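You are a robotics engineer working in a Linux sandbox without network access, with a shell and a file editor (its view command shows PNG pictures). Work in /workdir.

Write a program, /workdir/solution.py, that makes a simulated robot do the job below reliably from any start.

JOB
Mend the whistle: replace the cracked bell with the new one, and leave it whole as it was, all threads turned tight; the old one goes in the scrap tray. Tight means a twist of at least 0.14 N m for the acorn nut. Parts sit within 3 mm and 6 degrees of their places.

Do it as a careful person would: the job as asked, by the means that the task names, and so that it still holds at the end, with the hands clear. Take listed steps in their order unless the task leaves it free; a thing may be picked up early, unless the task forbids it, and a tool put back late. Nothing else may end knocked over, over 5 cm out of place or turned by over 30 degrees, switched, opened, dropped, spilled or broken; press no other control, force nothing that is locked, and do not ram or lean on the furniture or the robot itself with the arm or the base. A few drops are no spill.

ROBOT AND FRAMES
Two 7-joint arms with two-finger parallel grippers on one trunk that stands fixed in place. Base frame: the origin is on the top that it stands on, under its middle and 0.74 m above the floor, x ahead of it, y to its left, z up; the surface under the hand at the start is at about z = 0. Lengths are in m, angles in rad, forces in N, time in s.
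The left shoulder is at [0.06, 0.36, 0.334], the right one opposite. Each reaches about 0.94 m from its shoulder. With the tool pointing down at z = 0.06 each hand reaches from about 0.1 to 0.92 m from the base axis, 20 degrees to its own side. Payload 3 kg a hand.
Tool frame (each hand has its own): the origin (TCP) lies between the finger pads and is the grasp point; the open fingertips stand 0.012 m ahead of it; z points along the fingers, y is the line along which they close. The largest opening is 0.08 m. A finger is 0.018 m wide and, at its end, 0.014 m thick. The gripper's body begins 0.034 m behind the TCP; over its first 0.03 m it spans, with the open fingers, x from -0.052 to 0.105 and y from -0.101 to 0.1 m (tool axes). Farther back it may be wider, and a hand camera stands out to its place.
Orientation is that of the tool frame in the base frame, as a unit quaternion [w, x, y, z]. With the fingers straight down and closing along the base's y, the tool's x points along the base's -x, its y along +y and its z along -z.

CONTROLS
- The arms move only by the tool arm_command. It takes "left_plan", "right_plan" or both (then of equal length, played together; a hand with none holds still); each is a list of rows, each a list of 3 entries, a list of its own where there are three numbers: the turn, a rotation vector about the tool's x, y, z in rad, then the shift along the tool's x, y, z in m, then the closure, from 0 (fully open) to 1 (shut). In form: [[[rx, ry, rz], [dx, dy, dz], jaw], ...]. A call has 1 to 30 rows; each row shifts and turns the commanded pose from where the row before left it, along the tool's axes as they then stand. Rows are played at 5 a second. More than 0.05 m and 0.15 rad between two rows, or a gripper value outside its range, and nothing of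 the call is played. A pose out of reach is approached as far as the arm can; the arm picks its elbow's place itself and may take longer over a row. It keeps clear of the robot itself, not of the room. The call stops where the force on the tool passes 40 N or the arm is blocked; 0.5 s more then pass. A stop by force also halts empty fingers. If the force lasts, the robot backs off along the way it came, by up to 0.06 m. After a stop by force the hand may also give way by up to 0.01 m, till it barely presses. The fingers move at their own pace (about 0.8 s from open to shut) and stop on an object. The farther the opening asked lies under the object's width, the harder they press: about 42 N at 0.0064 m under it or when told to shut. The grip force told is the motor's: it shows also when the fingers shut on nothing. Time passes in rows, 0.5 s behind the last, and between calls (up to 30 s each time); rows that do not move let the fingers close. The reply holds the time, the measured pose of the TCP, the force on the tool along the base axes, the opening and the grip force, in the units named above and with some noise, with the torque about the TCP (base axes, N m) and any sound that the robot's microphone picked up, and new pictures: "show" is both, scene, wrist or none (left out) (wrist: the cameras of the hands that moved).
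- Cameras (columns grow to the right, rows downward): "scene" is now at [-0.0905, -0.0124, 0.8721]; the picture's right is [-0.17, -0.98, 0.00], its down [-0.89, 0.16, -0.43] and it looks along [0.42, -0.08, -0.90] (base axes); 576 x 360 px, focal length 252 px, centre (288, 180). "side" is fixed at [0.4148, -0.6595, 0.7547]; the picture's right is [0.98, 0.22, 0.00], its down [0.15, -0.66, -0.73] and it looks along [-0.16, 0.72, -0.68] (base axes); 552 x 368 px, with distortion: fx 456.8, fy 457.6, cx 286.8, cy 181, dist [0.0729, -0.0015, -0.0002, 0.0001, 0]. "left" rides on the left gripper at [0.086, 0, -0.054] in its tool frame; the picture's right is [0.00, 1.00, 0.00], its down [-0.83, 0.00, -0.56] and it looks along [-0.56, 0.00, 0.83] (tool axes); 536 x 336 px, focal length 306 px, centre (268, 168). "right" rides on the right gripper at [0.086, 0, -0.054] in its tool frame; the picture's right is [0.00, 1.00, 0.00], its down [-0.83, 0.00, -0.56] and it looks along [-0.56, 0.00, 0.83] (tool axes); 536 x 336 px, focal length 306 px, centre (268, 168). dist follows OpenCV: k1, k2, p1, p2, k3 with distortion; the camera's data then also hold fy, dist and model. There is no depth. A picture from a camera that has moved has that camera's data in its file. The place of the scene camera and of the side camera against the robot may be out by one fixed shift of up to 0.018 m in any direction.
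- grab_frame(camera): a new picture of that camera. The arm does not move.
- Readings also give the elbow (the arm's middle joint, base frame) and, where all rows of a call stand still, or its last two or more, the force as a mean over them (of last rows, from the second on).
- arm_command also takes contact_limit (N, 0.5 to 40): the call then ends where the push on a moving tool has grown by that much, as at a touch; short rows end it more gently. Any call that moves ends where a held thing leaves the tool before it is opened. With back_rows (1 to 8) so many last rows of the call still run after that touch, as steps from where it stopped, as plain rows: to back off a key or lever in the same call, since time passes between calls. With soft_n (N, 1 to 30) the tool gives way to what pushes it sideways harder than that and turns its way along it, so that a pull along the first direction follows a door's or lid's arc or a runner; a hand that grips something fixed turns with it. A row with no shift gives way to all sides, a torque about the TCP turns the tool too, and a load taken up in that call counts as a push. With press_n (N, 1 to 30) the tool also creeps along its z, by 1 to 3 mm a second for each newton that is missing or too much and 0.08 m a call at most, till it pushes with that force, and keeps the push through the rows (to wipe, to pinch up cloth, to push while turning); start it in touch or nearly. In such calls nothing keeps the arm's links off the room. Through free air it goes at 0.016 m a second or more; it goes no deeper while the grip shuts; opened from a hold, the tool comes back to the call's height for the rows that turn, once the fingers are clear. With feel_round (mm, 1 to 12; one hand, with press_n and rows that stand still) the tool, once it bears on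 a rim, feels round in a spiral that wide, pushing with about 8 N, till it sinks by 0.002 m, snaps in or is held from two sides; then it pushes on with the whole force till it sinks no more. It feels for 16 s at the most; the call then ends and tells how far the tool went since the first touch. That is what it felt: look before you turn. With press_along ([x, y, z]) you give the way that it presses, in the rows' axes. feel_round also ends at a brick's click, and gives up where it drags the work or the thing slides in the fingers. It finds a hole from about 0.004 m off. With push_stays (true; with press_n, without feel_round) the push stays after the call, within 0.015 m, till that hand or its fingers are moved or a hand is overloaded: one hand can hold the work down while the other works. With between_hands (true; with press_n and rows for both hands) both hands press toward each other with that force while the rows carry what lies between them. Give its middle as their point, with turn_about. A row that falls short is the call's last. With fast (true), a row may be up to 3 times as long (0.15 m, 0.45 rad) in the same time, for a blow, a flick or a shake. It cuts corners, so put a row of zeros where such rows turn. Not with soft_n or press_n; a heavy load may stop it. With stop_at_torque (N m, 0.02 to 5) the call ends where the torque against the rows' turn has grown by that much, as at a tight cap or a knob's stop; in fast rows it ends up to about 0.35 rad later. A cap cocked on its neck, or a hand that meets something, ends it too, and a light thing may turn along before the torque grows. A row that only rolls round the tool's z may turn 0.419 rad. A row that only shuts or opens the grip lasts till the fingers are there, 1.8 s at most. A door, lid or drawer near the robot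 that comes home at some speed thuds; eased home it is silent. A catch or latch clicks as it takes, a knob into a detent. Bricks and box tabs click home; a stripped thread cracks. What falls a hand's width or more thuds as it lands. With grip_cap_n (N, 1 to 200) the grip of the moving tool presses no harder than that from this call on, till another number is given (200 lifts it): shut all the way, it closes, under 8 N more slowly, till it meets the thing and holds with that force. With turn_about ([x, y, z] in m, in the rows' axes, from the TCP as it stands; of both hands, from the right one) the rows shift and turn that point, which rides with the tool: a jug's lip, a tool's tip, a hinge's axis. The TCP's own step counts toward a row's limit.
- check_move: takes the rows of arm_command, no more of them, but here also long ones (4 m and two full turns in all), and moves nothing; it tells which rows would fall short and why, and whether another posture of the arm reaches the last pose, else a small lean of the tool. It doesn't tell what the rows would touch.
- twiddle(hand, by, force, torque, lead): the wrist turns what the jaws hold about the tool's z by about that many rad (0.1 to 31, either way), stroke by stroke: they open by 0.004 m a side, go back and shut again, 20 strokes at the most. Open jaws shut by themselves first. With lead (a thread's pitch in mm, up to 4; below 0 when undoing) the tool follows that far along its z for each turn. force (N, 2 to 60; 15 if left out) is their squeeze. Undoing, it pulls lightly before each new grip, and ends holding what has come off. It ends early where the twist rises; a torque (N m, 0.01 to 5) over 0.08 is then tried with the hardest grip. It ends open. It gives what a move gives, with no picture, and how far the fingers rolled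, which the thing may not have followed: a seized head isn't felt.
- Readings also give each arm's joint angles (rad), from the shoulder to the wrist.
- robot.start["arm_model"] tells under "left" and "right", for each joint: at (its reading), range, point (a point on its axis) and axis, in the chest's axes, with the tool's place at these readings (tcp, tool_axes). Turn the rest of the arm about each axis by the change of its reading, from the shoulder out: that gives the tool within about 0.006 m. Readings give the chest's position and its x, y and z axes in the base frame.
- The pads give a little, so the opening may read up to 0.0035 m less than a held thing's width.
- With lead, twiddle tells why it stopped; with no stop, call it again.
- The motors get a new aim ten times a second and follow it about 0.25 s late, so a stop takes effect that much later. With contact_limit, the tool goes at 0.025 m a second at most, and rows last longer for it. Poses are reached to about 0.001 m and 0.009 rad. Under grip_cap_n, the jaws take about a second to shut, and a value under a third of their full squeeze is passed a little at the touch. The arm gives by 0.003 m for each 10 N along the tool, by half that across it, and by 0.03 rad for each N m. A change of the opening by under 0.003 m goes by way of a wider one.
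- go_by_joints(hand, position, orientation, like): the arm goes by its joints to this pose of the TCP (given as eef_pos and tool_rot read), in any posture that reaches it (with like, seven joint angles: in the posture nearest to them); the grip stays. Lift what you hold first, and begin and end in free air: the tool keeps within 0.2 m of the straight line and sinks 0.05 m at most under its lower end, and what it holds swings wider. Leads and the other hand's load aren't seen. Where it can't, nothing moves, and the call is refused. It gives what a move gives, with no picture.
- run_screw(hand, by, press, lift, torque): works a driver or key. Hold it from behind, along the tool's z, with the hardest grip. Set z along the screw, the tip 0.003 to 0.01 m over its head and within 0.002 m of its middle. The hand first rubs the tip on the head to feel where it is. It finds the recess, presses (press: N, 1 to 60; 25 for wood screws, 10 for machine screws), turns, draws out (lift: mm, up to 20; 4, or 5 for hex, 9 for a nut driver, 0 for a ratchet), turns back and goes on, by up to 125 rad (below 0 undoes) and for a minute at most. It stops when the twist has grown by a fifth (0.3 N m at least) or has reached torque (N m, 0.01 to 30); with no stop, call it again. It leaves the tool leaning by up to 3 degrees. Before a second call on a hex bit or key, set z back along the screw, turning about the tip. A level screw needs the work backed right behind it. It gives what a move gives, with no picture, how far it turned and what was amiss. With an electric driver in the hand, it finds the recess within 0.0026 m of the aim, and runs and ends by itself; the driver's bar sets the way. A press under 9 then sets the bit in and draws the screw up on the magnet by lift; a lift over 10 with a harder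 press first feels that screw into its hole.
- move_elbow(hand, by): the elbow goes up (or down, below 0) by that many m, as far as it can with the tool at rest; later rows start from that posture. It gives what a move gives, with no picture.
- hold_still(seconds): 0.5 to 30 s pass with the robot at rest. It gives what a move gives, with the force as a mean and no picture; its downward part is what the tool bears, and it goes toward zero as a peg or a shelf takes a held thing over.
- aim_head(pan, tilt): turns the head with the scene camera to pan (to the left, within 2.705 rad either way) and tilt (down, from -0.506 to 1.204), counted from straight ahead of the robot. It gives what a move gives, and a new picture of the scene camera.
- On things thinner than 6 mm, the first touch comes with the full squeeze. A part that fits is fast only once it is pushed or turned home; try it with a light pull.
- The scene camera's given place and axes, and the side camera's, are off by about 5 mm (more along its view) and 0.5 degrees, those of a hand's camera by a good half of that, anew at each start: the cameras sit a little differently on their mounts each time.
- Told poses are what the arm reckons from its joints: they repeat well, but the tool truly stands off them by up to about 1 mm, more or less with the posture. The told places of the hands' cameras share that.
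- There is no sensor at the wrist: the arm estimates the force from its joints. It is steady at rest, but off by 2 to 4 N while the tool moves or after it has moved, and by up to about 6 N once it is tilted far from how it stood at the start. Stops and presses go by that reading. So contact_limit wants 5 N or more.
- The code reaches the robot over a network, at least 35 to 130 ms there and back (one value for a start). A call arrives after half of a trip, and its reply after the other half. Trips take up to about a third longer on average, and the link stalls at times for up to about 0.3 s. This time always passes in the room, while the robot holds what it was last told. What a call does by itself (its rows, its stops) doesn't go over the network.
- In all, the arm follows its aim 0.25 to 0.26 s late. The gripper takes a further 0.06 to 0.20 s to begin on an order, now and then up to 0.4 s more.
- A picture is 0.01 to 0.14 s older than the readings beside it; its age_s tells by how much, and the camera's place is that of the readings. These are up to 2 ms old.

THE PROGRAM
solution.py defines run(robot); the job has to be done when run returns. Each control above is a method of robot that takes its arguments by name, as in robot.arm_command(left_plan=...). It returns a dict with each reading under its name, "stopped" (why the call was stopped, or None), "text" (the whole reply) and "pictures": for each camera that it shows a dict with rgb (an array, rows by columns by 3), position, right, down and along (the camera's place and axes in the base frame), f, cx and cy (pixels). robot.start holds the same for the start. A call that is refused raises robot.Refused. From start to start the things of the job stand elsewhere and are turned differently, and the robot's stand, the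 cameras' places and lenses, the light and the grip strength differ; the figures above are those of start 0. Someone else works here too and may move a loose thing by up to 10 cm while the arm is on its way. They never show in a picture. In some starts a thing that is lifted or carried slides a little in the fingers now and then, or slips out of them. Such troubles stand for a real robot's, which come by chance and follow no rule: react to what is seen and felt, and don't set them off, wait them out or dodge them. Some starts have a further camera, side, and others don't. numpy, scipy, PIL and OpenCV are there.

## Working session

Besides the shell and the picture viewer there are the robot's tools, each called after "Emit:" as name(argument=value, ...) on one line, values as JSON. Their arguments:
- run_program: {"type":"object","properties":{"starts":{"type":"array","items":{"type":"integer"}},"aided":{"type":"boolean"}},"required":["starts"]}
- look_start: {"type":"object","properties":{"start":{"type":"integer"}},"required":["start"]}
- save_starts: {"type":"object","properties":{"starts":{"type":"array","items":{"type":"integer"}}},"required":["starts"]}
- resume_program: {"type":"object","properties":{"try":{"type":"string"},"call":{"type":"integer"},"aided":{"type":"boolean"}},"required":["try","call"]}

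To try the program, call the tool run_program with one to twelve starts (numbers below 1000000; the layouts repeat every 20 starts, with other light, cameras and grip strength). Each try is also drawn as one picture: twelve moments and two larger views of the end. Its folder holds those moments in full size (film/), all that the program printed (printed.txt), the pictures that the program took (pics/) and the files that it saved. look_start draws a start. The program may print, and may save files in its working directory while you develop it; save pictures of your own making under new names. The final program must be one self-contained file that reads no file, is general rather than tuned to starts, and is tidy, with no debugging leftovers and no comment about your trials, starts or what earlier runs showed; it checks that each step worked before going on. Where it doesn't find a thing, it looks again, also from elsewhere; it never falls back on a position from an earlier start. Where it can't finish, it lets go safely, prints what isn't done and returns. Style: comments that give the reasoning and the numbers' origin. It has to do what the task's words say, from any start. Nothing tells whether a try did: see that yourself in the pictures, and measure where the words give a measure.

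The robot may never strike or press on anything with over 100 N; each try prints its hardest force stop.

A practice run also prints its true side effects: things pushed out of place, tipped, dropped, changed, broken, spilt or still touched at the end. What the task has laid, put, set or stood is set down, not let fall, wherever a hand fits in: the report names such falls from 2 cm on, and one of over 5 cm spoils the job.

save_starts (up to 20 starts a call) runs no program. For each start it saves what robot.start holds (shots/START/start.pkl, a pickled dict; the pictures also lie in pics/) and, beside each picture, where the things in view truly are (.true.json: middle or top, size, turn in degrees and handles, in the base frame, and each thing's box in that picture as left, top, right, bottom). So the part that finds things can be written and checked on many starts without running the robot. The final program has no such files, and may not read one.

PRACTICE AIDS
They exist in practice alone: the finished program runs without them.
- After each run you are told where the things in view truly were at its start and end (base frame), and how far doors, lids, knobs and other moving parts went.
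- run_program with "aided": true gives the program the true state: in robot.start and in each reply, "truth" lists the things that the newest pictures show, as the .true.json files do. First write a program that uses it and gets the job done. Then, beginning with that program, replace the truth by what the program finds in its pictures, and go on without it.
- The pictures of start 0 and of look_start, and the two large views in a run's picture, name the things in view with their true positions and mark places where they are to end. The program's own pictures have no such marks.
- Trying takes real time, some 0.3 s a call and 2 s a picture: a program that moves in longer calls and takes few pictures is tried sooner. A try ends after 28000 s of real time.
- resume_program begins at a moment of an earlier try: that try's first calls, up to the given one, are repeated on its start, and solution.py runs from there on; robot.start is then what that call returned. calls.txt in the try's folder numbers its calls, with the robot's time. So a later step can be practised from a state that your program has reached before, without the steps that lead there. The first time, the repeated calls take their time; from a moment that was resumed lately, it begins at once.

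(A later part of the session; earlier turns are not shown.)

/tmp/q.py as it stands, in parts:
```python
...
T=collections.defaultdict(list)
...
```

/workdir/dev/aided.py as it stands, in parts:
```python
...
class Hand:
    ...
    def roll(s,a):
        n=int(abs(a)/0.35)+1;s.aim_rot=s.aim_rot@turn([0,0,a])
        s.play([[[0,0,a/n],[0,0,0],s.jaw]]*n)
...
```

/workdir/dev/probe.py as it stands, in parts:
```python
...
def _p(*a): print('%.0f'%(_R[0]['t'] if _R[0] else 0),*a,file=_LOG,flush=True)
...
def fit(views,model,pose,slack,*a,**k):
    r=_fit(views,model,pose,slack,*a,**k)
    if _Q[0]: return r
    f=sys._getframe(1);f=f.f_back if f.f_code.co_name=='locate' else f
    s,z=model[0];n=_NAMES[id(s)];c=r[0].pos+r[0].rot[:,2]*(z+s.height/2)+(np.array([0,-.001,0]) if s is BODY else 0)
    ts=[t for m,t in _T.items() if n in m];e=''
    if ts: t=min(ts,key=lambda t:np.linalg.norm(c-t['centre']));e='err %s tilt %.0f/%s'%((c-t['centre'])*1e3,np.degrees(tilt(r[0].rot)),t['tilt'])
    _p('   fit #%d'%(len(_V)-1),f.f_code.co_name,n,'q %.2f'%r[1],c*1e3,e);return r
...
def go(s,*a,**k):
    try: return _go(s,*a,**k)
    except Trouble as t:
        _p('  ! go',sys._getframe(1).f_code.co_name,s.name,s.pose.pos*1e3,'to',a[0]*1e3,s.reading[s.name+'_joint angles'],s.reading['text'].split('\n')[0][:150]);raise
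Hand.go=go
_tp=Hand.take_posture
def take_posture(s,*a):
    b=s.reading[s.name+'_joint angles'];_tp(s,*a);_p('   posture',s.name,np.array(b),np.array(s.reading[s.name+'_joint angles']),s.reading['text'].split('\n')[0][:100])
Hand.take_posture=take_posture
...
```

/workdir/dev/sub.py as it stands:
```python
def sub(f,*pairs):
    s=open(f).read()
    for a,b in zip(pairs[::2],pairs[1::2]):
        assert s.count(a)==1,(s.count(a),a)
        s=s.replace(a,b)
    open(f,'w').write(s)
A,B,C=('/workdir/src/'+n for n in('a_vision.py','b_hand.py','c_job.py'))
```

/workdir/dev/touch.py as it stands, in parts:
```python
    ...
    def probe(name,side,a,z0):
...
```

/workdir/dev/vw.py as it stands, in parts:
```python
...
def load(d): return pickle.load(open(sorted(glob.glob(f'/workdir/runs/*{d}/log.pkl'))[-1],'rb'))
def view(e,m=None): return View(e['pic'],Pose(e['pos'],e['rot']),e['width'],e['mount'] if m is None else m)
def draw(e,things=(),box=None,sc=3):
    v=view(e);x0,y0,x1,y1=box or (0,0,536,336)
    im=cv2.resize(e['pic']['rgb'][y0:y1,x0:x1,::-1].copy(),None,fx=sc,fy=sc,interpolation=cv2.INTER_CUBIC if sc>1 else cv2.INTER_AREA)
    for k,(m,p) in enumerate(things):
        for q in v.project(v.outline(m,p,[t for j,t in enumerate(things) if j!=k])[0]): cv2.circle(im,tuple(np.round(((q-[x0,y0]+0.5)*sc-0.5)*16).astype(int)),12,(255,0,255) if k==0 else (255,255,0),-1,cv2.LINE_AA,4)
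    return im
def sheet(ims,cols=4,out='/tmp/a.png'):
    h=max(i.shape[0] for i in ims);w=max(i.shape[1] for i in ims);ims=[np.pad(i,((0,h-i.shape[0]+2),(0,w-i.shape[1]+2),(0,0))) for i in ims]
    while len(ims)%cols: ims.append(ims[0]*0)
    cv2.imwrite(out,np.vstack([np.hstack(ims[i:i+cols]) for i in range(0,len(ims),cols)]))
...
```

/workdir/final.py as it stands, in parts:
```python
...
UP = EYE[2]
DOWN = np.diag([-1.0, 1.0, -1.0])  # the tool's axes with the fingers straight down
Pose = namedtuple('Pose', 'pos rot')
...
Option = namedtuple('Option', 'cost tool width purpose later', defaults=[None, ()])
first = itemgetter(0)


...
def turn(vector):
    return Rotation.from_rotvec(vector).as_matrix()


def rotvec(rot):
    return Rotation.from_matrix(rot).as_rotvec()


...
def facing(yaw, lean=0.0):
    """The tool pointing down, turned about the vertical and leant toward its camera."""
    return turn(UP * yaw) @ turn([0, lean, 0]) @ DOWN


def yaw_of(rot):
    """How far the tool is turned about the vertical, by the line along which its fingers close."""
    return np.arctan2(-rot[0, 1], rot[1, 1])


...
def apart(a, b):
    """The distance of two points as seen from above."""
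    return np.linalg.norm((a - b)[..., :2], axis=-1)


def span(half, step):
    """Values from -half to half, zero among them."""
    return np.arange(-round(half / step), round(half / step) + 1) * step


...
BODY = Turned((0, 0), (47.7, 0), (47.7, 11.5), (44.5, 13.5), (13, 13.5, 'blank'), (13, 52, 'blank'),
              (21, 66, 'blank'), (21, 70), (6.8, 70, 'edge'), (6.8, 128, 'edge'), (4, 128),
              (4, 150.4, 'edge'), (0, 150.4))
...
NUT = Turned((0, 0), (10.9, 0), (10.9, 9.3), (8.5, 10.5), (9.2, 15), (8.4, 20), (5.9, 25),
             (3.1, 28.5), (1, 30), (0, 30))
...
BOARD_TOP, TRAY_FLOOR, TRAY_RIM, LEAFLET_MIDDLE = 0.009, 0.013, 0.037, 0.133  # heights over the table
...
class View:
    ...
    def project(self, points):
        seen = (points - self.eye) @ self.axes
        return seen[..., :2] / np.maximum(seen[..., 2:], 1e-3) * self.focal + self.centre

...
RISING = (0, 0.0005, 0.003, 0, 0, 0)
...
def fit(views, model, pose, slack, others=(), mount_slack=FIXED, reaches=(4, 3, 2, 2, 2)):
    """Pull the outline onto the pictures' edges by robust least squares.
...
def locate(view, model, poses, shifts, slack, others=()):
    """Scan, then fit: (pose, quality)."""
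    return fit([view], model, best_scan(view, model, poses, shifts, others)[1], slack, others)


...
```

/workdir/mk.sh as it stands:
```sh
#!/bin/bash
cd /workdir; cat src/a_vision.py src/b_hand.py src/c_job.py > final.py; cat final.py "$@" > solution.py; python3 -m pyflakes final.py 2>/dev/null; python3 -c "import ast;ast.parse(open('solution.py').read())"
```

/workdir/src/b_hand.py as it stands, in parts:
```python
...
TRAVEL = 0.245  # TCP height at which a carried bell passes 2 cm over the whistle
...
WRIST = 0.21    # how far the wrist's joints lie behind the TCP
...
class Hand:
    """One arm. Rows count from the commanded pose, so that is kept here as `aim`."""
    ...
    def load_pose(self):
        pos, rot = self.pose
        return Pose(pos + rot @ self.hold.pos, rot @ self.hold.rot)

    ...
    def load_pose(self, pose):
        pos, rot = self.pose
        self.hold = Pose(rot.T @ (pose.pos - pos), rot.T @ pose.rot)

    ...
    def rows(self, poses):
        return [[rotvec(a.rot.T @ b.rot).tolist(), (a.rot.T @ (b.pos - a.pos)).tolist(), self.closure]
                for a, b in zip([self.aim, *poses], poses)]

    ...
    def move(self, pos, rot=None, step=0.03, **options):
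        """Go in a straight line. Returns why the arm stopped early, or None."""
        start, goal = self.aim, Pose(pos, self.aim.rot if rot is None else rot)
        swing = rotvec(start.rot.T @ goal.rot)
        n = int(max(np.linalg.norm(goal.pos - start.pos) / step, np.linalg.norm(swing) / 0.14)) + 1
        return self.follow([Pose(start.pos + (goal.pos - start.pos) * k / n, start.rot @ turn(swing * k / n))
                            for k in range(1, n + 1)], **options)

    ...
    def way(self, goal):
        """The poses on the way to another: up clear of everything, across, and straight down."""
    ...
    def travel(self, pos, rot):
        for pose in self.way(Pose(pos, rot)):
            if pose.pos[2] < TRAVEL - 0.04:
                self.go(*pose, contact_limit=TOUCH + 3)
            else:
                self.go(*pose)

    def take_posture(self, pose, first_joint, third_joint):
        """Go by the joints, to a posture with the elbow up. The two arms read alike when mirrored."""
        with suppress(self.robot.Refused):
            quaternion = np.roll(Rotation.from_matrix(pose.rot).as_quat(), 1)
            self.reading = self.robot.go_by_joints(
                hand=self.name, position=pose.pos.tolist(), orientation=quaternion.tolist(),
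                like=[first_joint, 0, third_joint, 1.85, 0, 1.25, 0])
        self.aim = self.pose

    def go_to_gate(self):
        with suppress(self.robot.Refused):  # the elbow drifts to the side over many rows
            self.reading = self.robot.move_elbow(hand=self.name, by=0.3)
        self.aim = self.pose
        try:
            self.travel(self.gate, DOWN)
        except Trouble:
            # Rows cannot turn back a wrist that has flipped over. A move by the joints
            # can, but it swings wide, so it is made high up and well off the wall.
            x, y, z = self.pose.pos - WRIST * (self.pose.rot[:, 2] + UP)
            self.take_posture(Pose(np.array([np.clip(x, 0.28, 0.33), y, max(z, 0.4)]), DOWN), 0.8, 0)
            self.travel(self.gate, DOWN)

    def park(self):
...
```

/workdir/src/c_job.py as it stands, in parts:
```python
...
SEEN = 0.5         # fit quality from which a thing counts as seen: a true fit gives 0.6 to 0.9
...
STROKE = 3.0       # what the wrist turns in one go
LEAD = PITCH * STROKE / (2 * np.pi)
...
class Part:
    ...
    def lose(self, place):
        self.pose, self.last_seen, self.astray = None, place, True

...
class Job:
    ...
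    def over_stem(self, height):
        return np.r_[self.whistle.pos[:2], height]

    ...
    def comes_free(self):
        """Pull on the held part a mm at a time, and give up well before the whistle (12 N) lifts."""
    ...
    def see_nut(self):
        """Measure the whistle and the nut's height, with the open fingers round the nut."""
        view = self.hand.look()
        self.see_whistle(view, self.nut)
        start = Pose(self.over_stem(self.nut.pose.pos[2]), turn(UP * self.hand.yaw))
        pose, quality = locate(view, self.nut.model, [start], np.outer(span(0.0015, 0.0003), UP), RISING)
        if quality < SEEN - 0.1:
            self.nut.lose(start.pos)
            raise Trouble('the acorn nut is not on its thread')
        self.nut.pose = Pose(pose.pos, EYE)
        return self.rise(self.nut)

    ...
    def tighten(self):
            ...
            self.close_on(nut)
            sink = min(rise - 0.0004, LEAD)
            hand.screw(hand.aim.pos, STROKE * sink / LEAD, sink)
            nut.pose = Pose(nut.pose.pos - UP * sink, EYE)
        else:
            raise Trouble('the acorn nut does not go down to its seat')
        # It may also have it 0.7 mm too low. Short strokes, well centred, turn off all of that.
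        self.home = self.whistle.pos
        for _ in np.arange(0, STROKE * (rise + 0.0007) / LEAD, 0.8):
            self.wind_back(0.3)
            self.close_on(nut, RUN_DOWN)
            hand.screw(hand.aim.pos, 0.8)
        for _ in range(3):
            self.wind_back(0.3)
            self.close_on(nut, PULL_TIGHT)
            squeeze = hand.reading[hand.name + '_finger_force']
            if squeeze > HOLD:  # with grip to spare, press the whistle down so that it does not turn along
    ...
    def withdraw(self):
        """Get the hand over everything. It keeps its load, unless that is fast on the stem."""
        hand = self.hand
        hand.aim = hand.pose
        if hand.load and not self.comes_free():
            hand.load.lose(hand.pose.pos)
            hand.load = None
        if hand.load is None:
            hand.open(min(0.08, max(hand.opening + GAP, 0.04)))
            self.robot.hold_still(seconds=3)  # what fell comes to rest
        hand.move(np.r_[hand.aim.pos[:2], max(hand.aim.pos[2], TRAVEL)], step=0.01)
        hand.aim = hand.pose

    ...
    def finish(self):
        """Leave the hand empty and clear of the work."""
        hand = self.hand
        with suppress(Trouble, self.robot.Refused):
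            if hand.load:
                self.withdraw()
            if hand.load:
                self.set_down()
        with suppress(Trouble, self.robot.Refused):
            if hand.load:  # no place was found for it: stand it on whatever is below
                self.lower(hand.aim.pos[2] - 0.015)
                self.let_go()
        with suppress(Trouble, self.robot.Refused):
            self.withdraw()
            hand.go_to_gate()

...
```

```bash
cd /workdir && grep -n "see_nut\|  rise\|tighten" runs/053_start160/dbg.txt | tail -48 | cut -c1-130
```

```text
145:319   rise 7.38 rel -96.0 body 1.0 [1.2 1.6]
326:817 tighten left
329:826    fit #84 see_nut acorn nut q 0.93 [362.2  24.7 173.9] err [ 1.2  2.7 -0.1] tilt 0/0
330:828   rise 6.59 rel -105.0 body 1.0 [2.7 3.4]
333:838    fit #85 see_nut acorn nut q 0.94 [362.   24.6 173.3] err [1.  2.6 0.3] tilt 0/0
334:841   rise 5.96 rel 80.0 body 1.0 [2.5 3.3]
337:851    fit #86 see_nut acorn nut q 0.96 [362.3  24.5 172.6] err [1.3 2.5 0.6] tilt 0/0
338:852   rise 5.32 rel -93.0 body 1.0 [3. 3.]
341:861    fit #87 see_nut acorn nut q 0.97 [362.4  24.8 172.1] err [1.4 2.8 0.1] tilt 0/0
342:863   rise 4.80 rel 96.0 body 1.0 [3.  3.4]
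345:874    fit #88 see_nut acorn nut q 0.94 [362.3  24.7 171.4] err [1.3 1.7 0.4] tilt 0/0
346:874   rise 4.09 rel -76.0 body 1.0 [2.7 3.5]
349:883    fit #89 see_nut acorn nut q 0.95 [362.5  25.1 170.7] err [ 1.5  2.1 -0.3] tilt 0/0
350:886   rise 3.41 rel 112.0 body 0.0 [2.8 3.9]
353:895    fit #90 see_nut acorn nut q 0.96 [362.7  25.4 170.1] err [1.7 2.4 0.1] tilt 0/0
354:897   rise 2.84 rel -59.0 body 0.0 [3.2 4. ]
357:907    fit #91 see_nut acorn nut q 0.95 [362.8  25.4 169.4] err [1.8 2.4 0.4] tilt 0/0
358:910   rise 2.12 rel 127.0 body 0.0 [3.4 3.9]
361:920    fit #92 see_nut acorn nut q 0.96 [362.2  25.7 169.1] err [1.2 2.7 0.1] tilt 0/0
362:921   rise 1.83 rel -45.0 body 0.0 [2.7 4.4]
365:930    fit #93 see_nut acorn nut q 0.96 [362.3  25.6 168.6] err [1.3 2.6 0.6] tilt 0/0
366:932   rise 1.25 rel 145.0 body 0.0 [3.  3.9]
369:941    fit #94 see_nut acorn nut q 0.96 [362.6  26.  167.8] err [ 1.6  2.  -0.2] tilt 0/0
370:944   rise 0.53 rel -26.0 body -1.0 [3.2 4.6]
373:947    fit #95 see_nut acorn nut q 0.95 [362.3  25.8 167.9] err [ 1.3  1.8 -0.1] tilt 0/0
374:950   rise 0.55 rel -26.0 body -1.0 [-0.4 -0.1]
377:957    fit #96 see_nut acorn nut q 0.71 [362.3  26.3 166.6] err [ 1.3  2.3 -1.4] tilt 0/0
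378:960   rise -0.65 rel -71.0 body -1.0 [-0.4  0.5]
381:966    fit #97 see_nut acorn nut q 0.83 [362.3  26.4 166.6] err [ 1.3  2.4 -0.4] tilt 0/0
382:969   rise -0.66 rel -117.0 body -1.0 [-0.4  0.5]
385:975    fit #98 see_nut acorn nut q 0.86 [362.3  26.4 166.7] err [ 1.3  2.4 -0.3] tilt 0/0
386:977   rise -0.62 rel -162.0 body -1.0 [-0.4  0.5]
389:984    fit #99 see_nut acorn nut q 0.88 [362.4  26.5 166.7] err [ 1.4  2.5 -0.3] tilt 0/0
390:985   rise -0.63 rel 152.0 body -1.0 [-0.3  0.5]
393:992    fit #100 see_nut acorn nut q 0.94 [362.2  27.5 166.7] err [ 1.2  2.5 -0.3] tilt 0/0
394:994   rise -0.64 rel 121.0 body -2.0 [-0.4  1.5]
397:1001    fit #101 see_nut acorn nut q 0.92 [361.7  28.8 166.6] err [ 0.7  2.8 -0.4] tilt 0/0
398:1003   rise -0.72 rel 117.0 body -4.0 [-1.   2.9]
401:1010    fit #102 see_nut acorn nut q 0.90 [361.4  29.3 166.6] err [ 1.4  2.3 -0.4] tilt 0/0
402:1012   rise -0.73 rel 117.0 body -5.0 [-1.3  3.4]
405:1019    fit #103 see_nut acorn nut q 0.90 [360.5  31.3 166.8] err [ 1.5  2.3 -0.2] tilt 0/0
406:1020   rise -0.53 rel 117.0 body -8.0 [-2.3  5.4]
409:1029    fit #104 see_nut acorn nut q 0.84 [359.4  33.5 166.7] err [ 0.4  2.5 -0.3] tilt 0/0
410:1031   rise -0.63 rel 110.0 body -11.0 [-3.2  7.6]
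413:1040    fit #105 see_nut acorn nut q 0.86 [359.1  34.2 166.6] err [ 1.1  2.2 -0.4] tilt 0/0
414:1042   rise -0.70 rel 108.0 body -12.0 [-3.6  8.3]
417:1051    fit #106 see_nut acorn nut q 0.82 [359.2  34.6 166.6] err [ 1.2  2.6 -0.4] tilt 0/0
418:1054   rise -0.70 rel 104.0 body -12.0 [-3.6  8.6]
```

```bash
cd /workdir && python3 - <<'EOF'
import sys;sys.path.insert(0,'/workdir/dev')
from vw import *
L=load('053_start160');ims=[]
for k,c,t in ((95,(362.3,25.8,167.9),0.8),(96,(362.3,26.3,166.6),.64),(98,(362.3,26.4,166.7),.33),(102,(361.4,29.3,166.6),0)):
    e=L[k];v=view(e);rot=turn(UP*yaw_of(e['rot']));m=[(NUT,0.0)]
    base=np.r_[np.array(c[:2])/1e3,BOARD_TOP+.1433]
    print(k,e['pos']*1e3,[ '%.2f/%.2f'%((p.pos[2]-base[2])*1e3,q) for p,q in (fit([v],m,Pose(base+UP*h/1e3,rot),RISING,reaches=(2,2,2)) for h in np.arange(-1,1.6,.5))])
    px=v.project(base+UP*.01).astype(int);box=(px[0]-55,max(px[1]-75,0),px[0]+55,min(px[1]+65,336))
    ims.append(draw(e,[(m,Pose(np.array(c)/1e3-UP*.015,rot))],box,4))
    ims.append(draw(e,[],box,4))
sheet(ims,4)
EOF
```

```text
95 [363.1  25.7 166.4] ['-0.66/0.68', '-0.65/0.68', '0.56/0.94', '0.56/0.94', '0.56/0.95', '0.57/0.94']
96 [363.   26.5 165.4] ['-0.70/0.70', '-0.68/0.70', '0.29/0.92', '0.30/0.92', '0.30/0.92', '0.31/0.92']
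98 [362.9  26.3 164.6] ['-0.66/0.86', '-0.65/0.86', '-0.11/0.86', '-0.12/0.87', '-0.11/0.85', '-0.09/0.86']
102 [361.9  28.2 164.3] ['-0.76/0.90', '-0.76/0.92', '-0.76/0.89', '-0.74/0.90', '-0.74/0.90', '-0.60/0.88']
```

View /tmp/a.png

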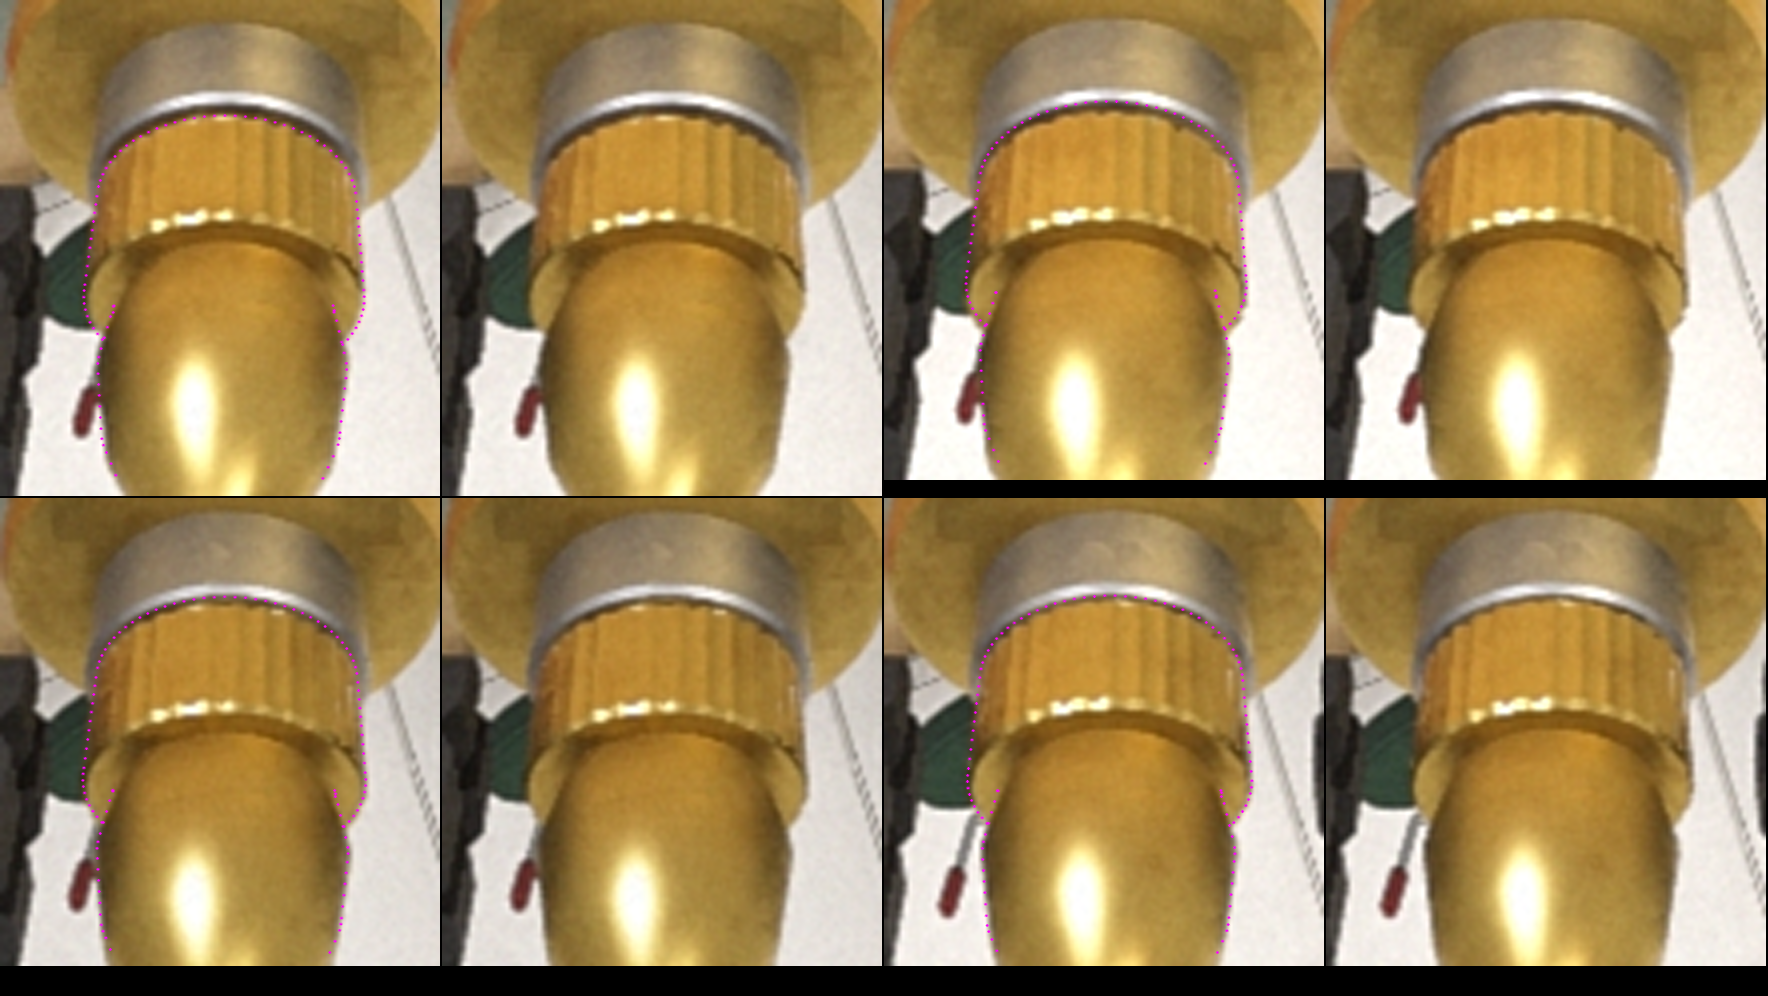

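```bash
cd /workdir && cat > /tmp/p.py <<'EOF'
import sys;sys.path.insert(0,'dev')
from sub import *
sub(C,"""        start = Pose(self.over_stem(self.nut.pose.pos[2]), turn(UP * self.hand.yaw))
        pose, quality = locate(view, self.nut.model, [start], np.outer(span(0.0015, 0.0003), UP), RISING)
        if quality < SEEN - 0.1:
            self.nut.lose(start.pos)
""","""        # The collar's rim runs close beside the nut's foot, so the fit is begun at several heights.
        starts = [Pose(self.over_stem(height), turn(UP * self.hand.yaw))
                  for height in self.nut.pose.pos[2] + span(0.0018, 0.0006)]
        pose, quality = max((fit([view], self.nut.model, start, RISING, reaches=(3, 2, 2)) for start in starts),
                            key=second)
        if quality < SEEN - 0.1:
            self.nut.lose(self.whistle.pos)
""",
"np.arange(0, STROKE * (rise + 0.0007) / LEAD, 0.8)","np.arange(0, STROKE * (max(rise, 0) + 0.0007) / LEAD, 0.8)")
sub(A,"first = itemgetter(0)\n","first, second = itemgetter(0), itemgetter(1)\n")
sub('dev/probe.py',"""    if _Q[0]: return r
    f=sys._getframe(1);""","""    if _Q[0] or sys._getframe(1).f_code.co_name=='<genexpr>': return r
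    f=sys._getframe(1);""")
EOF
python3 /tmp/p.py && ./mk.sh dev/probe.py; sed -n 255,300p runs/053_start169/dbg.txt | cut -c1-220; grep -n "^.*go_by_joints\|move_elbow" runs/053_start169/calls.txt | cut -c1-200 | head -30
```

```text
650   short stroke [10.4 -0.1 16.6] [-0.8 -3.9 -0.3] [-0.977, -0.452, 2.121, 2.325, 2.855, -0.572, -1.346]
650 comes_free right
655   -> True [-3.7, 0.8, -1.9]
655   -> False [-3.7, 0.8, -1.9]
658   ! go thread_on right [303.7 -80.2 174.7] to [304.1 -74.2 183.3] [-0.963, -0.445, 2.103, 2.33, 2.854, -0.574, -1.325] t: 658.5
658   ! thread_on the right hand stopped 10 mm short of its aim
658   ! put_on the right hand stopped 10 mm short of its aim
658 recover right
658 comes_free right
664   -> True [-1.2, 0.7, -2.7]
665 set_down right
665   ! set_down the right hand has no way to handle the acorn nut there
665 recover right
665 comes_free right
686   -> True [-0.7, 0.3, 0.3]
691   ! go travel right [304.9 -84.4 196.4] to [303.9 -82.6 302. ] [-0.812, -0.414, 1.936, 2.36, 2.855, -0.578, -1.36] t: 690.8
691    posture right [-0.8 -0.4  1.9  2.4  2.9 -0.6 -1.4] [-0.8 -0.4  1.9  2.4  2.9 -0.6 -1.4] t: 690.8
693   ! go travel right [306.  -86.8 204.4] to [304.9 -84.4 301.9] [-0.74, -0.401, 1.862, 2.377, 2.845, -0.571, -1.365] t: 693.3
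693   ! recover the right hand stopped 97 mm short of its aim
693 recover right
693 comes_free right
699   -> True [-1.4, 0.7, -1.1]
704   ! go travel right [307.6 -89.9 219. ] to [306.5 -87.7 302.1] [-0.623, -0.377, 1.733, 2.395, 2.831, -0.572, -1.375] t: 704.0
704    posture right [-0.6 -0.4  1.7  2.4  2.8 -0.6 -1.4] [-0.6 -0.4  1.7  2.4  2.8 -0.6 -1.4] t: 704.0
706   ! go travel right [308.4 -91.7 228.5] to [307.6 -89.9 302.8] [-0.545, -0.372, 1.641, 2.402, 2.84, -0.576, -1.405] t: 706.5
706   ! recover the right hand stopped 74 mm short of its aim
706 recover right
706 comes_free right
712   -> True [-1.8, 0.2, 0.6]
716   ! go travel right [309.7 -93.6 239.6] to [309.2 -92.6 303.8] [-0.445, -0.372, 1.531, 2.414, 2.84, -0.576, -1.424] t: 716.0
716    posture right [-0.4 -0.4  1.5  2.4  2.8 -0.6 -1.4] [-0.4 -0.4  1.5  2.4  2.8 -0.6 -1.4] t: 716.0
718   ! go travel right [311.2 -95.5 247.9] to [309.7 -93.6 303.8] [-0.382, -0.38, 1.459, 2.419, 2.843, -0.576, -1.443] t: 718.5
718   ! recover the right hand stopped 56 mm short of its aim
718 recover right
718 comes_free right
725   -> False [-0.8, 2.0, -0.4]
726    stop [310.7 -95.4 247.8]  ['heard: thud'] F [-0.6, 1.9, 0.1]
734   ! go travel right [311.6 -96.7 255.1] to [310.7 -95.5 304.7] [-0.3, -0.37, 1.375, 2.431, 2.827, -0.574, -1.447] t: 734.5
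734    posture right [-0.3 -0.4  1.4  2.4  2.8 -0.6 -1.4] [ 0.5 -0.7  0.3  2.5  0.2  1.3  0.7] t: 738.9
742 find acorn nut right
747    posture right [-0.5  0.  -0.7  1.8  0.   1.3 -0.2] [ 0.7 -0.1 -1.8  1.9 -0.1  1.3 -0. ] t: 750.1
747    posture left [ 0.8 -0.1 -1.8  1.8 -0.1  1.3 -0.1] [-1.   0.  -0.1  1.9  0.   1.3 -0.1] t: 754.0
759 check_stem acorn nut left
766    fit #71 see_whistle whistle body q 0.86 [311.2 -79.3  84.2] err [ 0.2 -0.3 -0.8] tilt 0/0
766    fit #71 see_on_stem acorn nut q 0.24 [311.2 -78.4 164.3] err [-26.8 167.6 141.3] tilt 0/104
766    fit #71 see_on_stem acorn nut q 0.36 [302.7 -83.7 167.6] err [-35.3 162.3 144.6] tilt 35/104
1:1 0.9 s move_elbow
4:4 9.5 s go_by_joints
278:278 391.9 s move_elbow
283:283 404.3 s go_by_joints
284:284 408.2 s go_by_joints
285:285 409.1 s move_elbow
336:336 484.4 s move_elbow
340:340 501.3 s go_by_joints
341:341 505.2 s go_by_joints
342:342 506.1 s move_elbow
552:552 688.4 s move_elbow
566:566 701.6 s move_elbow
580:580 713.6 s move_elbow
597:597 731.4 s move_elbow
601:601 738.9 s go_by_joints
603:603 743.4 s move_elbow
606:606 750.1 s go_by_joints
607:607 754.0 s go_by_joints
608:608 754.9 s move_elbow
700:700 926.3 s move_elbow
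702:702 931.5 s move_elbow
705:705 938.2 s go_by_joints
706:706 942.1 s go_by_joints
707:707 943.1 s move_elbow
712:712 954.0 s move_elbow
717:717 962.6 s move_elbow
722:722 970.7 s move_elbow
724:724 973.1 s move_elbow
727:727 982.0 s go_by_joints
728:728 985.9 s go_by_joints
```

```bash
cd /workdir && sed -n 545,556p runs/053_start169/calls.txt; cat > /tmp/flip.py <<'EOF'

def run(robot):
    h=Hand(robot,'right');h.closure=1.0
    print(h.pose.pos,h.reading['right_joint angles'],np.degrees(rotvec(DOWN.T@h.pose.rot)))
    # what do straight rows do when the hand first stands upright / leans the other way?
    for lean in (0,0.3,-0.3,-0.6):
        p=Pose(np.r_[h.pose.pos[:2],0.3],facing(h.yaw,lean))
        print(lean,robot.check_move(right_plan=h.rows([p]))['text'][:300])
    for z in (0.3,0.4,0.5):
      for x,y in ((0.3,-0.08),(0.3,-0.2),(0.4,-0.3),(0.43,-0.42)):
        for like in ([0.8,0,0,1.85,0,1.25,0],None):
          try:
            r=robot.go_by_joints(hand='right',position=[x,y,z],orientation=[0,0,1,0],**({'like':like} if like else {}))
            print('ok',x,y,z,like,r['right_joint angles']);return
          except robot.Refused as e: print(x,y,z,bool(like),str(e)[:200])
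EOF
./mk.sh /tmp/flip.py
```

```text
545 680.9 s arm_command
546 681.7 s arm_command
547 683.3 s arm_command
548 684.1 s arm_command
549 685.0 s arm_command
550 686.0 s arm_command
551 687.5 s arm_command
552 688.4 s move_elbow
553 689.2 s arm_command
554 690.0 s arm_command
555 690.8 s arm_command
556 691.7 s arm_command
```

Emit:
resume_program(try="053_start169", call=552)

```text
start 169: the program ran to its end; ended at 691 s after 28 calls; force stops 0; side effects: wh acorn is still touched; picture: runs/054_start169/film.png
truly, at the start (base frame, m): new bell middle [0.217, -0.017, 0.036], turned -102.0 degrees; lock collar middle [0.31, -0.08, 0.147], turned -90.0 degrees; acorn nut middle [0.31, -0.08, 0.167], turned -90.0 degrees; cracked bell middle [0.31, -0.08, 0.116], turned -90.0 degrees; scrap tray top [0.3, -0.23, 0.013], turned 90.0 degrees; leaflet middle [0.532, -0.015, 0.133], turned -90.0 degrees; whistle body middle [0.31, -0.081, 0.085], turned -90.0 degrees
truly, at the end (base frame, m): new bell middle [0.311, -0.079, 0.116], turned -125.0 degrees; lock collar middle [0.31, -0.078, 0.148], turned -87.0 degrees; acorn nut middle [0.302, -0.082, 0.186], turned -166.0 degrees; cracked bell middle [0.298, -0.231, 0.04], turned -112.0 degrees; scrap tray top [0.3, -0.229, 0.013], turned 90.0 degrees; whistle body middle [0.311, -0.079, 0.085], turned -89.0 degrees; whistle board middle [0.3, -0.079, 0.005], turned -90.0 degrees; scrap tray middle [0.3, -0.229, 0.023], turned -90.0 degrees; leaflet middle [0.532, -0.015, 0.133], turned -90.0 degrees
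[ 0.3039 -0.0827  0.184 ] [-0.887, -0.436, 2.021, 2.347, 2.857, -0.571, -1.335] [  3.96665355 -31.14989701  21.34992941]
0 right hand would fall short: row 1 (row 1: joint 5, 6 at its end (1 is at the shoulder); short by 0.113 m and 0.524 rad; another posture of the arm reaches the last pose)
0.3 right hand would fall short: row 1 (row 1: joint 5, 6 at its end (1 is at the shoulder); short by 0.112 m and 0.803 rad; another posture of the arm reaches the last pose)
-0.3 right hand would fall short: row 1 (row 1: joint 5, 6 at its end (1 is at the shoulder); short by 0.112 m and 0.227 rad; another posture of the arm reaches the last pose)
-0.6 right hand would fall short: row 1 (row 1: joint 5, 6 at its end (1 is at the shoulder); short by 0.112 m and 0.052 rad; another posture of the arm reaches the last pose)
0.3 -0.08 0.3 True it found no way there; nothing moved
0.3 -0.08 0.3 False it found no way there; nothing moved
0.3 -0.2 0.3 True it found no way there; nothing moved
0.3 -0.2 0.3 False it found no way there; nothing moved
0.4 -0.3 0.3 True it found no way there; nothing moved
0.4 -0.3 0.3 False it found no way there; nothing moved
0.43 -0.42 0.3 True it found no way there; nothing moved
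0.43 -0.42 0.3 False it found no way there; nothing moved
0.3 -0.08 0.4 True it found no way there; nothing moved
0.3 -0.08 0.4 False it found no way there; nothing moved
0.3 -0.2 0.4 True it found no way there; nothing moved
0.3 -0.2 0.4 False it found no way there; nothing moved
0.4 -0.3 0.4 True it found no way there; nothing moved
0.4 -0.3 0.4 False it found no way there; nothing moved
0.43 -0.42 0.4 True it found no way there; nothing moved
0.43 -0.42 0.4 False it found no way there; nothing moved
0.3 -0.08 0.5 True it found no way there; nothing moved
0.3 -0.08 0.5 False it found no way there; nothing moved
0.3 -0.2 0.5 True it found no way there; nothing moved
0.3 -0.2 0.5 False it found no way there; nothing moved
0.4 -0.3 0.5 True it found no way there; nothing moved
0.4 -0.3 0.5 False it found no way there; nothing moved
0.43 -0.42 0.5 True it found no way there; nothing moved
0.43 -0.42 0.5 False it found no way there; nothing moved
```

```bash
cd /workdir && cat > /tmp/p.py <<'EOF'
import sys;sys.path.insert(0,'dev')
from sub import *
sub(B,'''        """Go by the joints, to a posture with the elbow up. The two arms read alike when mirrored."""
        with suppress(self.robot.Refused):
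            quaternion = np.roll(Rotation.from_matrix(pose.rot).as_quat(), 1)
            self.reading = self.robot.go_by_joints(
                hand=self.name, position=pose.pos.tolist(), orientation=quaternion.tolist(),
                like=[first_joint, 0, third_joint, 1.85, 0, 1.25, 0])
        self.aim = self.pose
''','''        """Go by the joints to a posture with the elbow up; true if there was a way. Both arms read alike."""
        quaternion = np.roll(Rotation.from_matrix(pose.rot).as_quat(), 1)
        try:
            self.reading = self.robot.go_by_joints(
                hand=self.name, position=pose.pos.tolist(), orientation=quaternion.tolist(),
                like=[first_joint, 0, third_joint, 1.85, 0, 1.25, 0])
        except self.robot.Refused:
            return False
        self.aim = self.pose
        return True
''',
'''            x, y, z = self.pose.pos - WRIST * (self.pose.rot[:, 2] + UP)
            self.take_posture(Pose(np.array([np.clip(x, 0.28, 0.33), y, max(z, 0.4)]), DOWN), 0.8, 0)
            self.travel(self.gate, DOWN)
''','''            for _ in range(20):
                x, y, z = self.pose.pos - WRIST * (self.pose.rot[:, 2] + UP)
                high = Pose(np.array([np.clip(x, 0.28, 0.33), y, max(z, 0.4)]), DOWN)
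                if self.pose.pos[2] > TRAVEL - 0.005 and self.take_posture(high, 0.8, 0):
                    break
                self.move(self.pose.pos + UP * 0.1)  # with the wrist at its stop, each push gains a little
                self.aim = self.pose
            self.travel(self.gate, DOWN)
''')
sub(C,"""        if hand.load and not self.comes_free():
            hand.load.lose(hand.pose.pos)
            hand.load = None
""","""        if hand.load:
            foot = hand.load_pose.pos
            if apart(foot, self.home) < 0.03 and foot[2] < BOARD_TOP + BODY.height and not self.comes_free():
                hand.load.lose(foot)
                hand.load = None
""")
sub('dev/probe.py',"b=s.reading[s.name+'_joint angles'];_tp(s,*a);_p(","b=s.reading[s.name+'_joint angles'];r=_tp(s,*a);_p(",
"""s.reading['text'].split('\\n')[0][:100])
""","""r);return r
""")
EOF
python3 /tmp/p.py; cat > /tmp/flip.py <<'EOF'

def _run(robot):
    h=Hand(robot,'right');h.closure=1.0
    h.go_to_gate();print(h.pose.pos,h.reading['right_joint angles'],h.opening)
EOF
./mk.sh dev/probe.py /tmp/flip.py
```

```text
(no output)
```

Emit:
resume_program(try="053_start169", call=552)

```text
start 169: the program ran to its end; ended at 711 s after 31 calls; force stops 0; side effects: wh acorn is still touched; picture: runs/055_start169/film.png
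truly, at the start (base frame, m): new bell middle [0.217, -0.017, 0.036], turned -102.0 degrees; lock collar middle [0.31, -0.08, 0.147], turned -90.0 degrees; acorn nut middle [0.31, -0.08, 0.167], turned -90.0 degrees; cracked bell middle [0.31, -0.08, 0.116], turned -90.0 degrees; scrap tray top [0.3, -0.23, 0.013], turned 90.0 degrees; leaflet middle [0.532, -0.015, 0.133], turned -90.0 degrees; whistle body middle [0.31, -0.081, 0.085], turned -90.0 degrees
truly, at the end (base frame, m): new bell middle [0.311, -0.079, 0.116], turned -125.0 degrees; lock collar middle [0.31, -0.078, 0.148], turned -87.0 degrees; acorn nut middle [0.311, -0.097, 0.26], turned -165.0 degrees; cracked bell middle [0.298, -0.231, 0.04], turned -112.0 degrees; whistle body middle [0.311, -0.079, 0.085], turned -89.0 degrees; whistle board middle [0.3, -0.079, 0.005], turned -90.0 degrees; scrap tray middle [0.3, -0.229, 0.023], turned -90.0 degrees; leaflet middle [0.532, -0.015, 0.133], turned -90.0 degrees
Traceback (most recent call last):
  File "solution.py", line 614, in go_to_gate
    self.travel(self.gate, DOWN)
    ~~~~~~~~~~~^^^^^^^^^^^^^^^^^
  File "solution.py", line 595, in travel
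    self.go(*pose)
    ~~~~~~~^^^^^^^
  File "solution.py", line 1676, in go
    try: return _go(s,*a,**k)
                ~~~^^^^^^^^^^
  File "solution.py", line 569, in go
    raise Trouble(f'the {self.name} hand stopped {miss * 1000:.0f} mm short of its aim')
<run_path>.Trouble: the right hand stopped 107 mm short of its aim

During handling of the above exception, another exception occurred:

Traceback (most recent call last):
  File "solution.py", line 1671, in run
    try: _run(robot)
         ~~~~^^^^^^^
  File "solution.py", line 1694, in _run
    h.go_to_gate();print(h.pose.pos,h.reading['right_joint angles'],h.opening)
    ~~~~~~~~~~~~^^
  File "solution.py", line 625, in go_to_gate
    self.travel(self.gate, DOWN)
    ~~~~~~~~~~~^^^^^^^^^^^^^^^^^
  File "solution.py", line 595, in travel
    self.go(*pose)
    ~~~~~~~^^^^^^^
  File "solution.py", line 1676, in go
    try: return _go(s,*a,**k)
                ~~~^^^^^^^^^^
  File "solution.py", line 569, in go
    raise Trouble(f'the {self.name} hand stopped {miss * 1000:.0f} mm short of its aim')
<run_path>.Trouble: the right hand stopped 47 mm short of its aim
```

```bash
cd /workdir && cut -c1-200 runs/055_start169/dbg.txt; tail -n +552 runs/055_start169/calls.txt | tr '\n' ';'
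```

```text
692   ! go travel right [304.6 -84.8 195.5] to [303.9 -82.7 302. ] [-0.812, -0.415, 1.937, 2.361, 2.855, -0.574, -1.358] t: 691.7
705    posture right [-0.4 -0.4  1.5  2.4  2.8 -0.6 -1.4] [-0.4 -0.4  1.5  2.4  2.8 -0.6 -1.4] False
706    posture right [-0.4 -0.4  1.5  2.4  2.8 -0.6 -1.4] [-0.4 -0.4  1.5  2.4  2.8 -0.6 -1.4] False
706    posture right [-0.4 -0.4  1.5  2.4  2.8 -0.6 -1.4] [-0.4 -0.4  1.5  2.4  2.8 -0.6 -1.4] False
707    posture right [-0.4 -0.4  1.4  2.4  2.8 -0.6 -1.4] [-0.4 -0.4  1.4  2.4  2.8 -0.6 -1.4] False
710   ! go travel right [312.7 -97.7 257.8] to [311.6 -96.5 305.2] [-0.293, -0.38, 1.356, 2.429, 2.845, -0.574, -1.47] t: 710.5
552 688.4 s move_elbow;553 689.3 s move_elbow;554 690.1 s arm_command;555 690.9 s arm_command;556 691.7 s arm_command;557 692.5 s arm_command;558 693.3 s arm_command;559 694.1 s arm_command;560 694.9 s arm_command;561 695.6 s arm_command;562 696.4 s arm_command;563 697.2 s arm_command;564 698.0 s arm_command;565 698.8 s arm_command;566 699.6 s arm_command;567 700.4 s arm_command;568 701.2 s arm_command;569 702.0 s arm_command;570 702.8 s arm_command;571 703.8 s arm_command;572 704.6 s arm_command;573 705.5 s arm_command;574 706.4 s arm_command;575 707.2 s arm_command;576 708.1 s arm_command;577 708.9 s arm_command;578 709.7 s arm_command;579 710.5 s arm_command;
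```

```bash
cd /workdir && cat > /tmp/p.py <<'EOF'
import sys;sys.path.insert(0,'dev')
from sub import *
sub(B,"for _ in range(20):","for _ in range(60):","TRAVEL - 0.005 and","TRAVEL and","each push gains a little","each push gains a few mm")
EOF
python3 /tmp/p.py; ./mk.sh dev/probe.py /tmp/flip.py
```

```text
(no output)
```

Emit:
resume_program(try="053_start169", call=552)

```text
start 169: the program ran to its end; ended at 746 s after 109 calls; force stops 0; side effects: wh acorn is still touched; picture: runs/056_start169/film.png
truly, at the start (base frame, m): new bell middle [0.217, -0.017, 0.036], turned -102.0 degrees; lock collar middle [0.31, -0.08, 0.147], turned -90.0 degrees; acorn nut middle [0.31, -0.08, 0.167], turned -90.0 degrees; cracked bell middle [0.31, -0.08, 0.116], turned -90.0 degrees; scrap tray top [0.3, -0.23, 0.013], turned 90.0 degrees; leaflet middle [0.532, -0.015, 0.133], turned -90.0 degrees; whistle body middle [0.31, -0.081, 0.085], turned -90.0 degrees
truly, at the end (base frame, m): new bell middle [0.311, -0.079, 0.116], turned -125.0 degrees; lock collar middle [0.31, -0.078, 0.148], turned -87.0 degrees; acorn nut middle [0.312, -0.099, 0.271], turned -165.0 degrees; cracked bell middle [0.298, -0.231, 0.04], turned -112.0 degrees; whistle body middle [0.311, -0.079, 0.085], turned -89.0 degrees; whistle board middle [0.3, -0.079, 0.005], turned -90.0 degrees; scrap tray middle [0.3, -0.229, 0.023], turned -90.0 degrees; leaflet middle [0.532, -0.015, 0.133], turned -90.0 degrees
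Traceback (most recent call last):
  File "solution.py", line 614, in go_to_gate
    self.travel(self.gate, DOWN)
    ~~~~~~~~~~~^^^^^^^^^^^^^^^^^
  File "solution.py", line 595, in travel
    self.go(*pose)
    ~~~~~~~^^^^^^^
  File "solution.py", line 1676, in go
    try: return _go(s,*a,**k)
                ~~~^^^^^^^^^^
  File "solution.py", line 569, in go
    raise Trouble(f'the {self.name} hand stopped {miss * 1000:.0f} mm short of its aim')
<run_path>.Trouble: the right hand stopped 107 mm short of its aim

During handling of the above exception, another exception occurred:

Traceback (most recent call last):
  File "solution.py", line 1671, in run
    try: _run(robot)
         ~~~~^^^^^^^
  File "solution.py", line 1694, in _run
    h.go_to_gate();print(h.pose.pos,h.reading['right_joint angles'],h.opening)
    ~~~~~~~~~~~~^^
  File "solution.py", line 625, in go_to_gate
    self.travel(self.gate, DOWN)
    ~~~~~~~~~~~^^^^^^^^^^^^^^^^^
  File "solution.py", line 595, in travel
    self.go(*pose)
    ~~~~~~~^^^^^^^
  File "solution.py", line 1676, in go
    try: return _go(s,*a,**k)
                ~~~^^^^^^^^^^
  File "solution.py", line 569, in go
    raise Trouble(f'the {self.name} hand stopped {miss * 1000:.0f} mm short of its aim')
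<run_path>.Trouble: the right hand stopped 37 mm short of its aim
```

```bash
cd /workdir && cut -c1-200 runs/056_start169/dbg.txt
```

```text
692   ! go travel right [304.6 -84.8 195.5] to [303.9 -82.7 302. ] [-0.812, -0.415, 1.937, 2.361, 2.855, -0.574, -1.358] t: 691.7
706    posture right [-0.4 -0.4  1.5  2.4  2.8 -0.6 -1.4] [-0.4 -0.4  1.5  2.4  2.8 -0.6 -1.4] False
707    posture right [-0.4 -0.4  1.4  2.4  2.8 -0.6 -1.4] [-0.4 -0.4  1.4  2.4  2.8 -0.6 -1.4] False
708    posture right [-0.4 -0.4  1.4  2.4  2.8 -0.6 -1.4] [-0.4 -0.4  1.4  2.4  2.8 -0.6 -1.4] False
709    posture right [-0.3 -0.4  1.4  2.4  2.8 -0.6 -1.5] [-0.3 -0.4  1.4  2.4  2.8 -0.6 -1.5] False
710    posture right [-0.3 -0.4  1.4  2.4  2.8 -0.6 -1.5] [-0.3 -0.4  1.4  2.4  2.8 -0.6 -1.5] False
711    posture right [-0.3 -0.4  1.4  2.4  2.8 -0.6 -1.5] [-0.3 -0.4  1.4  2.4  2.8 -0.6 -1.5] False
712    posture right [-0.3 -0.4  1.3  2.4  2.8 -0.6 -1.5] [-0.3 -0.4  1.3  2.4  2.8 -0.6 -1.5] False
712    posture right [-0.2 -0.4  1.3  2.4  2.8 -0.6 -1.5] [-0.2 -0.4  1.3  2.4  2.8 -0.6 -1.5] False
713    posture right [-0.2 -0.4  1.3  2.4  2.8 -0.6 -1.5] [-0.2 -0.4  1.3  2.4  2.8 -0.6 -1.5] False
714    posture right [-0.2 -0.4  1.3  2.4  2.8 -0.6 -1.5] [-0.2 -0.4  1.3  2.4  2.8 -0.6 -1.5] False
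715    posture right [-0.2 -0.4  1.3  2.4  2.8 -0.6 -1.5] [-0.2 -0.4  1.3  2.4  2.8 -0.6 -1.5] False
716    posture right [-0.2 -0.4  1.3  2.4  2.8 -0.6 -1.5] [-0.2 -0.4  1.3  2.4  2.8 -0.6 -1.5] False
717    posture right [-0.2 -0.4  1.3  2.4  2.8 -0.6 -1.5] [-0.2 -0.4  1.3  2.4  2.8 -0.6 -1.5] False
718    posture right [-0.2 -0.4  1.3  2.4  2.8 -0.6 -1.5] [-0.2 -0.4  1.3  2.4  2.8 -0.6 -1.5] False
719    posture right [-0.2 -0.4  1.3  2.4  2.8 -0.6 -1.5] [-0.2 -0.4  1.3  2.4  2.8 -0.6 -1.5] False
720    posture right [-0.2 -0.4  1.3  2.4  2.8 -0.6 -1.5] [-0.2 -0.4  1.3  2.4  2.8 -0.6 -1.5] False
720    posture right [-0.2 -0.4  1.3  2.4  2.8 -0.6 -1.5] [-0.2 -0.4  1.3  2.4  2.8 -0.6 -1.5] False
721    posture right [-0.2 -0.4  1.3  2.4  2.8 -0.6 -1.5] [-0.2 -0.4  1.3  2.4  2.8 -0.6 -1.5] False
722    posture right [-0.2 -0.4  1.3  2.4  2.8 -0.6 -1.5] [-0.2 -0.4  1.3  2.4  2.8 -0.6 -1.5] False
723    posture right [-0.2 -0.4  1.3  2.4  2.8 -0.6 -1.5] [-0.2 -0.4  1.3  2.4  2.8 -0.6 -1.5] False
724    posture right [-0.2 -0.4  1.3  2.4  2.8 -0.6 -1.5] [-0.2 -0.4  1.3  2.4  2.8 -0.6 -1.5] False
725    posture right [-0.2 -0.4  1.3  2.4  2.8 -0.6 -1.5] [-0.2 -0.4  1.3  2.4  2.8 -0.6 -1.5] False
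726    posture right [-0.2 -0.4  1.3  2.4  2.8 -0.6 -1.5] [-0.2 -0.4  1.3  2.4  2.8 -0.6 -1.5] False
727    posture right [-0.2 -0.4  1.3  2.4  2.8 -0.6 -1.5] [-0.2 -0.4  1.3  2.4  2.8 -0.6 -1.5] False
728    posture right [-0.2 -0.4  1.3  2.4  2.8 -0.6 -1.5] [-0.2 -0.4  1.3  2.4  2.8 -0.6 -1.5] False
728    posture right [-0.2 -0.4  1.3  2.4  2.8 -0.6 -1.5] [-0.2 -0.4  1.3  2.4  2.8 -0.6 -1.5] False
729    posture right [-0.2 -0.4  1.3  2.4  2.8 -0.6 -1.5] [-0.2 -0.4  1.3  2.4  2.8 -0.6 -1.5] False
730    posture right [-0.2 -0.4  1.3  2.4  2.8 -0.6 -1.5] [-0.2 -0.4  1.3  2.4  2.8 -0.6 -1.5] False
731    posture right [-0.2 -0.4  1.3  2.4  2.8 -0.6 -1.5] [-0.2 -0.4  1.3  2.4  2.8 -0.6 -1.5] False
732    posture right [-0.2 -0.4  1.3  2.4  2.8 -0.6 -1.5] [-0.2 -0.4  1.3  2.4  2.8 -0.6 -1.5] False
733    posture right [-0.2 -0.4  1.3  2.4  2.8 -0.6 -1.5] [-0.2 -0.4  1.3  2.4  2.8 -0.6 -1.5] False
734    posture right [-0.2 -0.4  1.3  2.4  2.8 -0.6 -1.5] [-0.2 -0.4  1.3  2.4  2.8 -0.6 -1.5] False
735    posture right [-0.2 -0.4  1.3  2.4  2.8 -0.6 -1.5] [-0.2 -0.4  1.3  2.4  2.8 -0.6 -1.5] False
736    posture right [-0.2 -0.4  1.3  2.4  2.8 -0.6 -1.5] [-0.2 -0.4  1.3  2.4  2.8 -0.6 -1.5] False
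736    posture right [-0.2 -0.4  1.3  2.4  2.8 -0.6 -1.5] [-0.2 -0.4  1.3  2.4  2.8 -0.6 -1.5] False
737    posture right [-0.2 -0.4  1.3  2.4  2.8 -0.6 -1.5] [-0.2 -0.4  1.3  2.4  2.8 -0.6 -1.5] False
738    posture right [-0.2 -0.4  1.3  2.4  2.8 -0.6 -1.5] [-0.2 -0.4  1.3  2.4  2.8 -0.6 -1.5] False
739    posture right [-0.2 -0.4  1.3  2.4  2.8 -0.6 -1.5] [-0.2 -0.4  1.3  2.4  2.8 -0.6 -1.5] False
740    posture right [-0.2 -0.4  1.3  2.4  2.8 -0.6 -1.5] [-0.2 -0.4  1.3  2.4  2.8 -0.6 -1.5] False
741    posture right [-0.2 -0.4  1.3  2.4  2.8 -0.6 -1.5] [-0.2 -0.4  1.3  2.4  2.8 -0.6 -1.5] False
742    posture right [-0.2 -0.4  1.3  2.4  2.8 -0.6 -1.5] [-0.2 -0.4  1.3  2.4  2.8 -0.6 -1.5] False
743    posture right [-0.2 -0.4  1.3  2.4  2.8 -0.6 -1.5] [-0.2 -0.4  1.3  2.4  2.8 -0.6 -1.5] False
746   ! go travel right [314.2 -99.2 269.2] to [314.1 -99.1 306.5] [-0.202, -0.382, 1.26, 2.435, 2.833, -0.578, -1.477] t: 745.9
```

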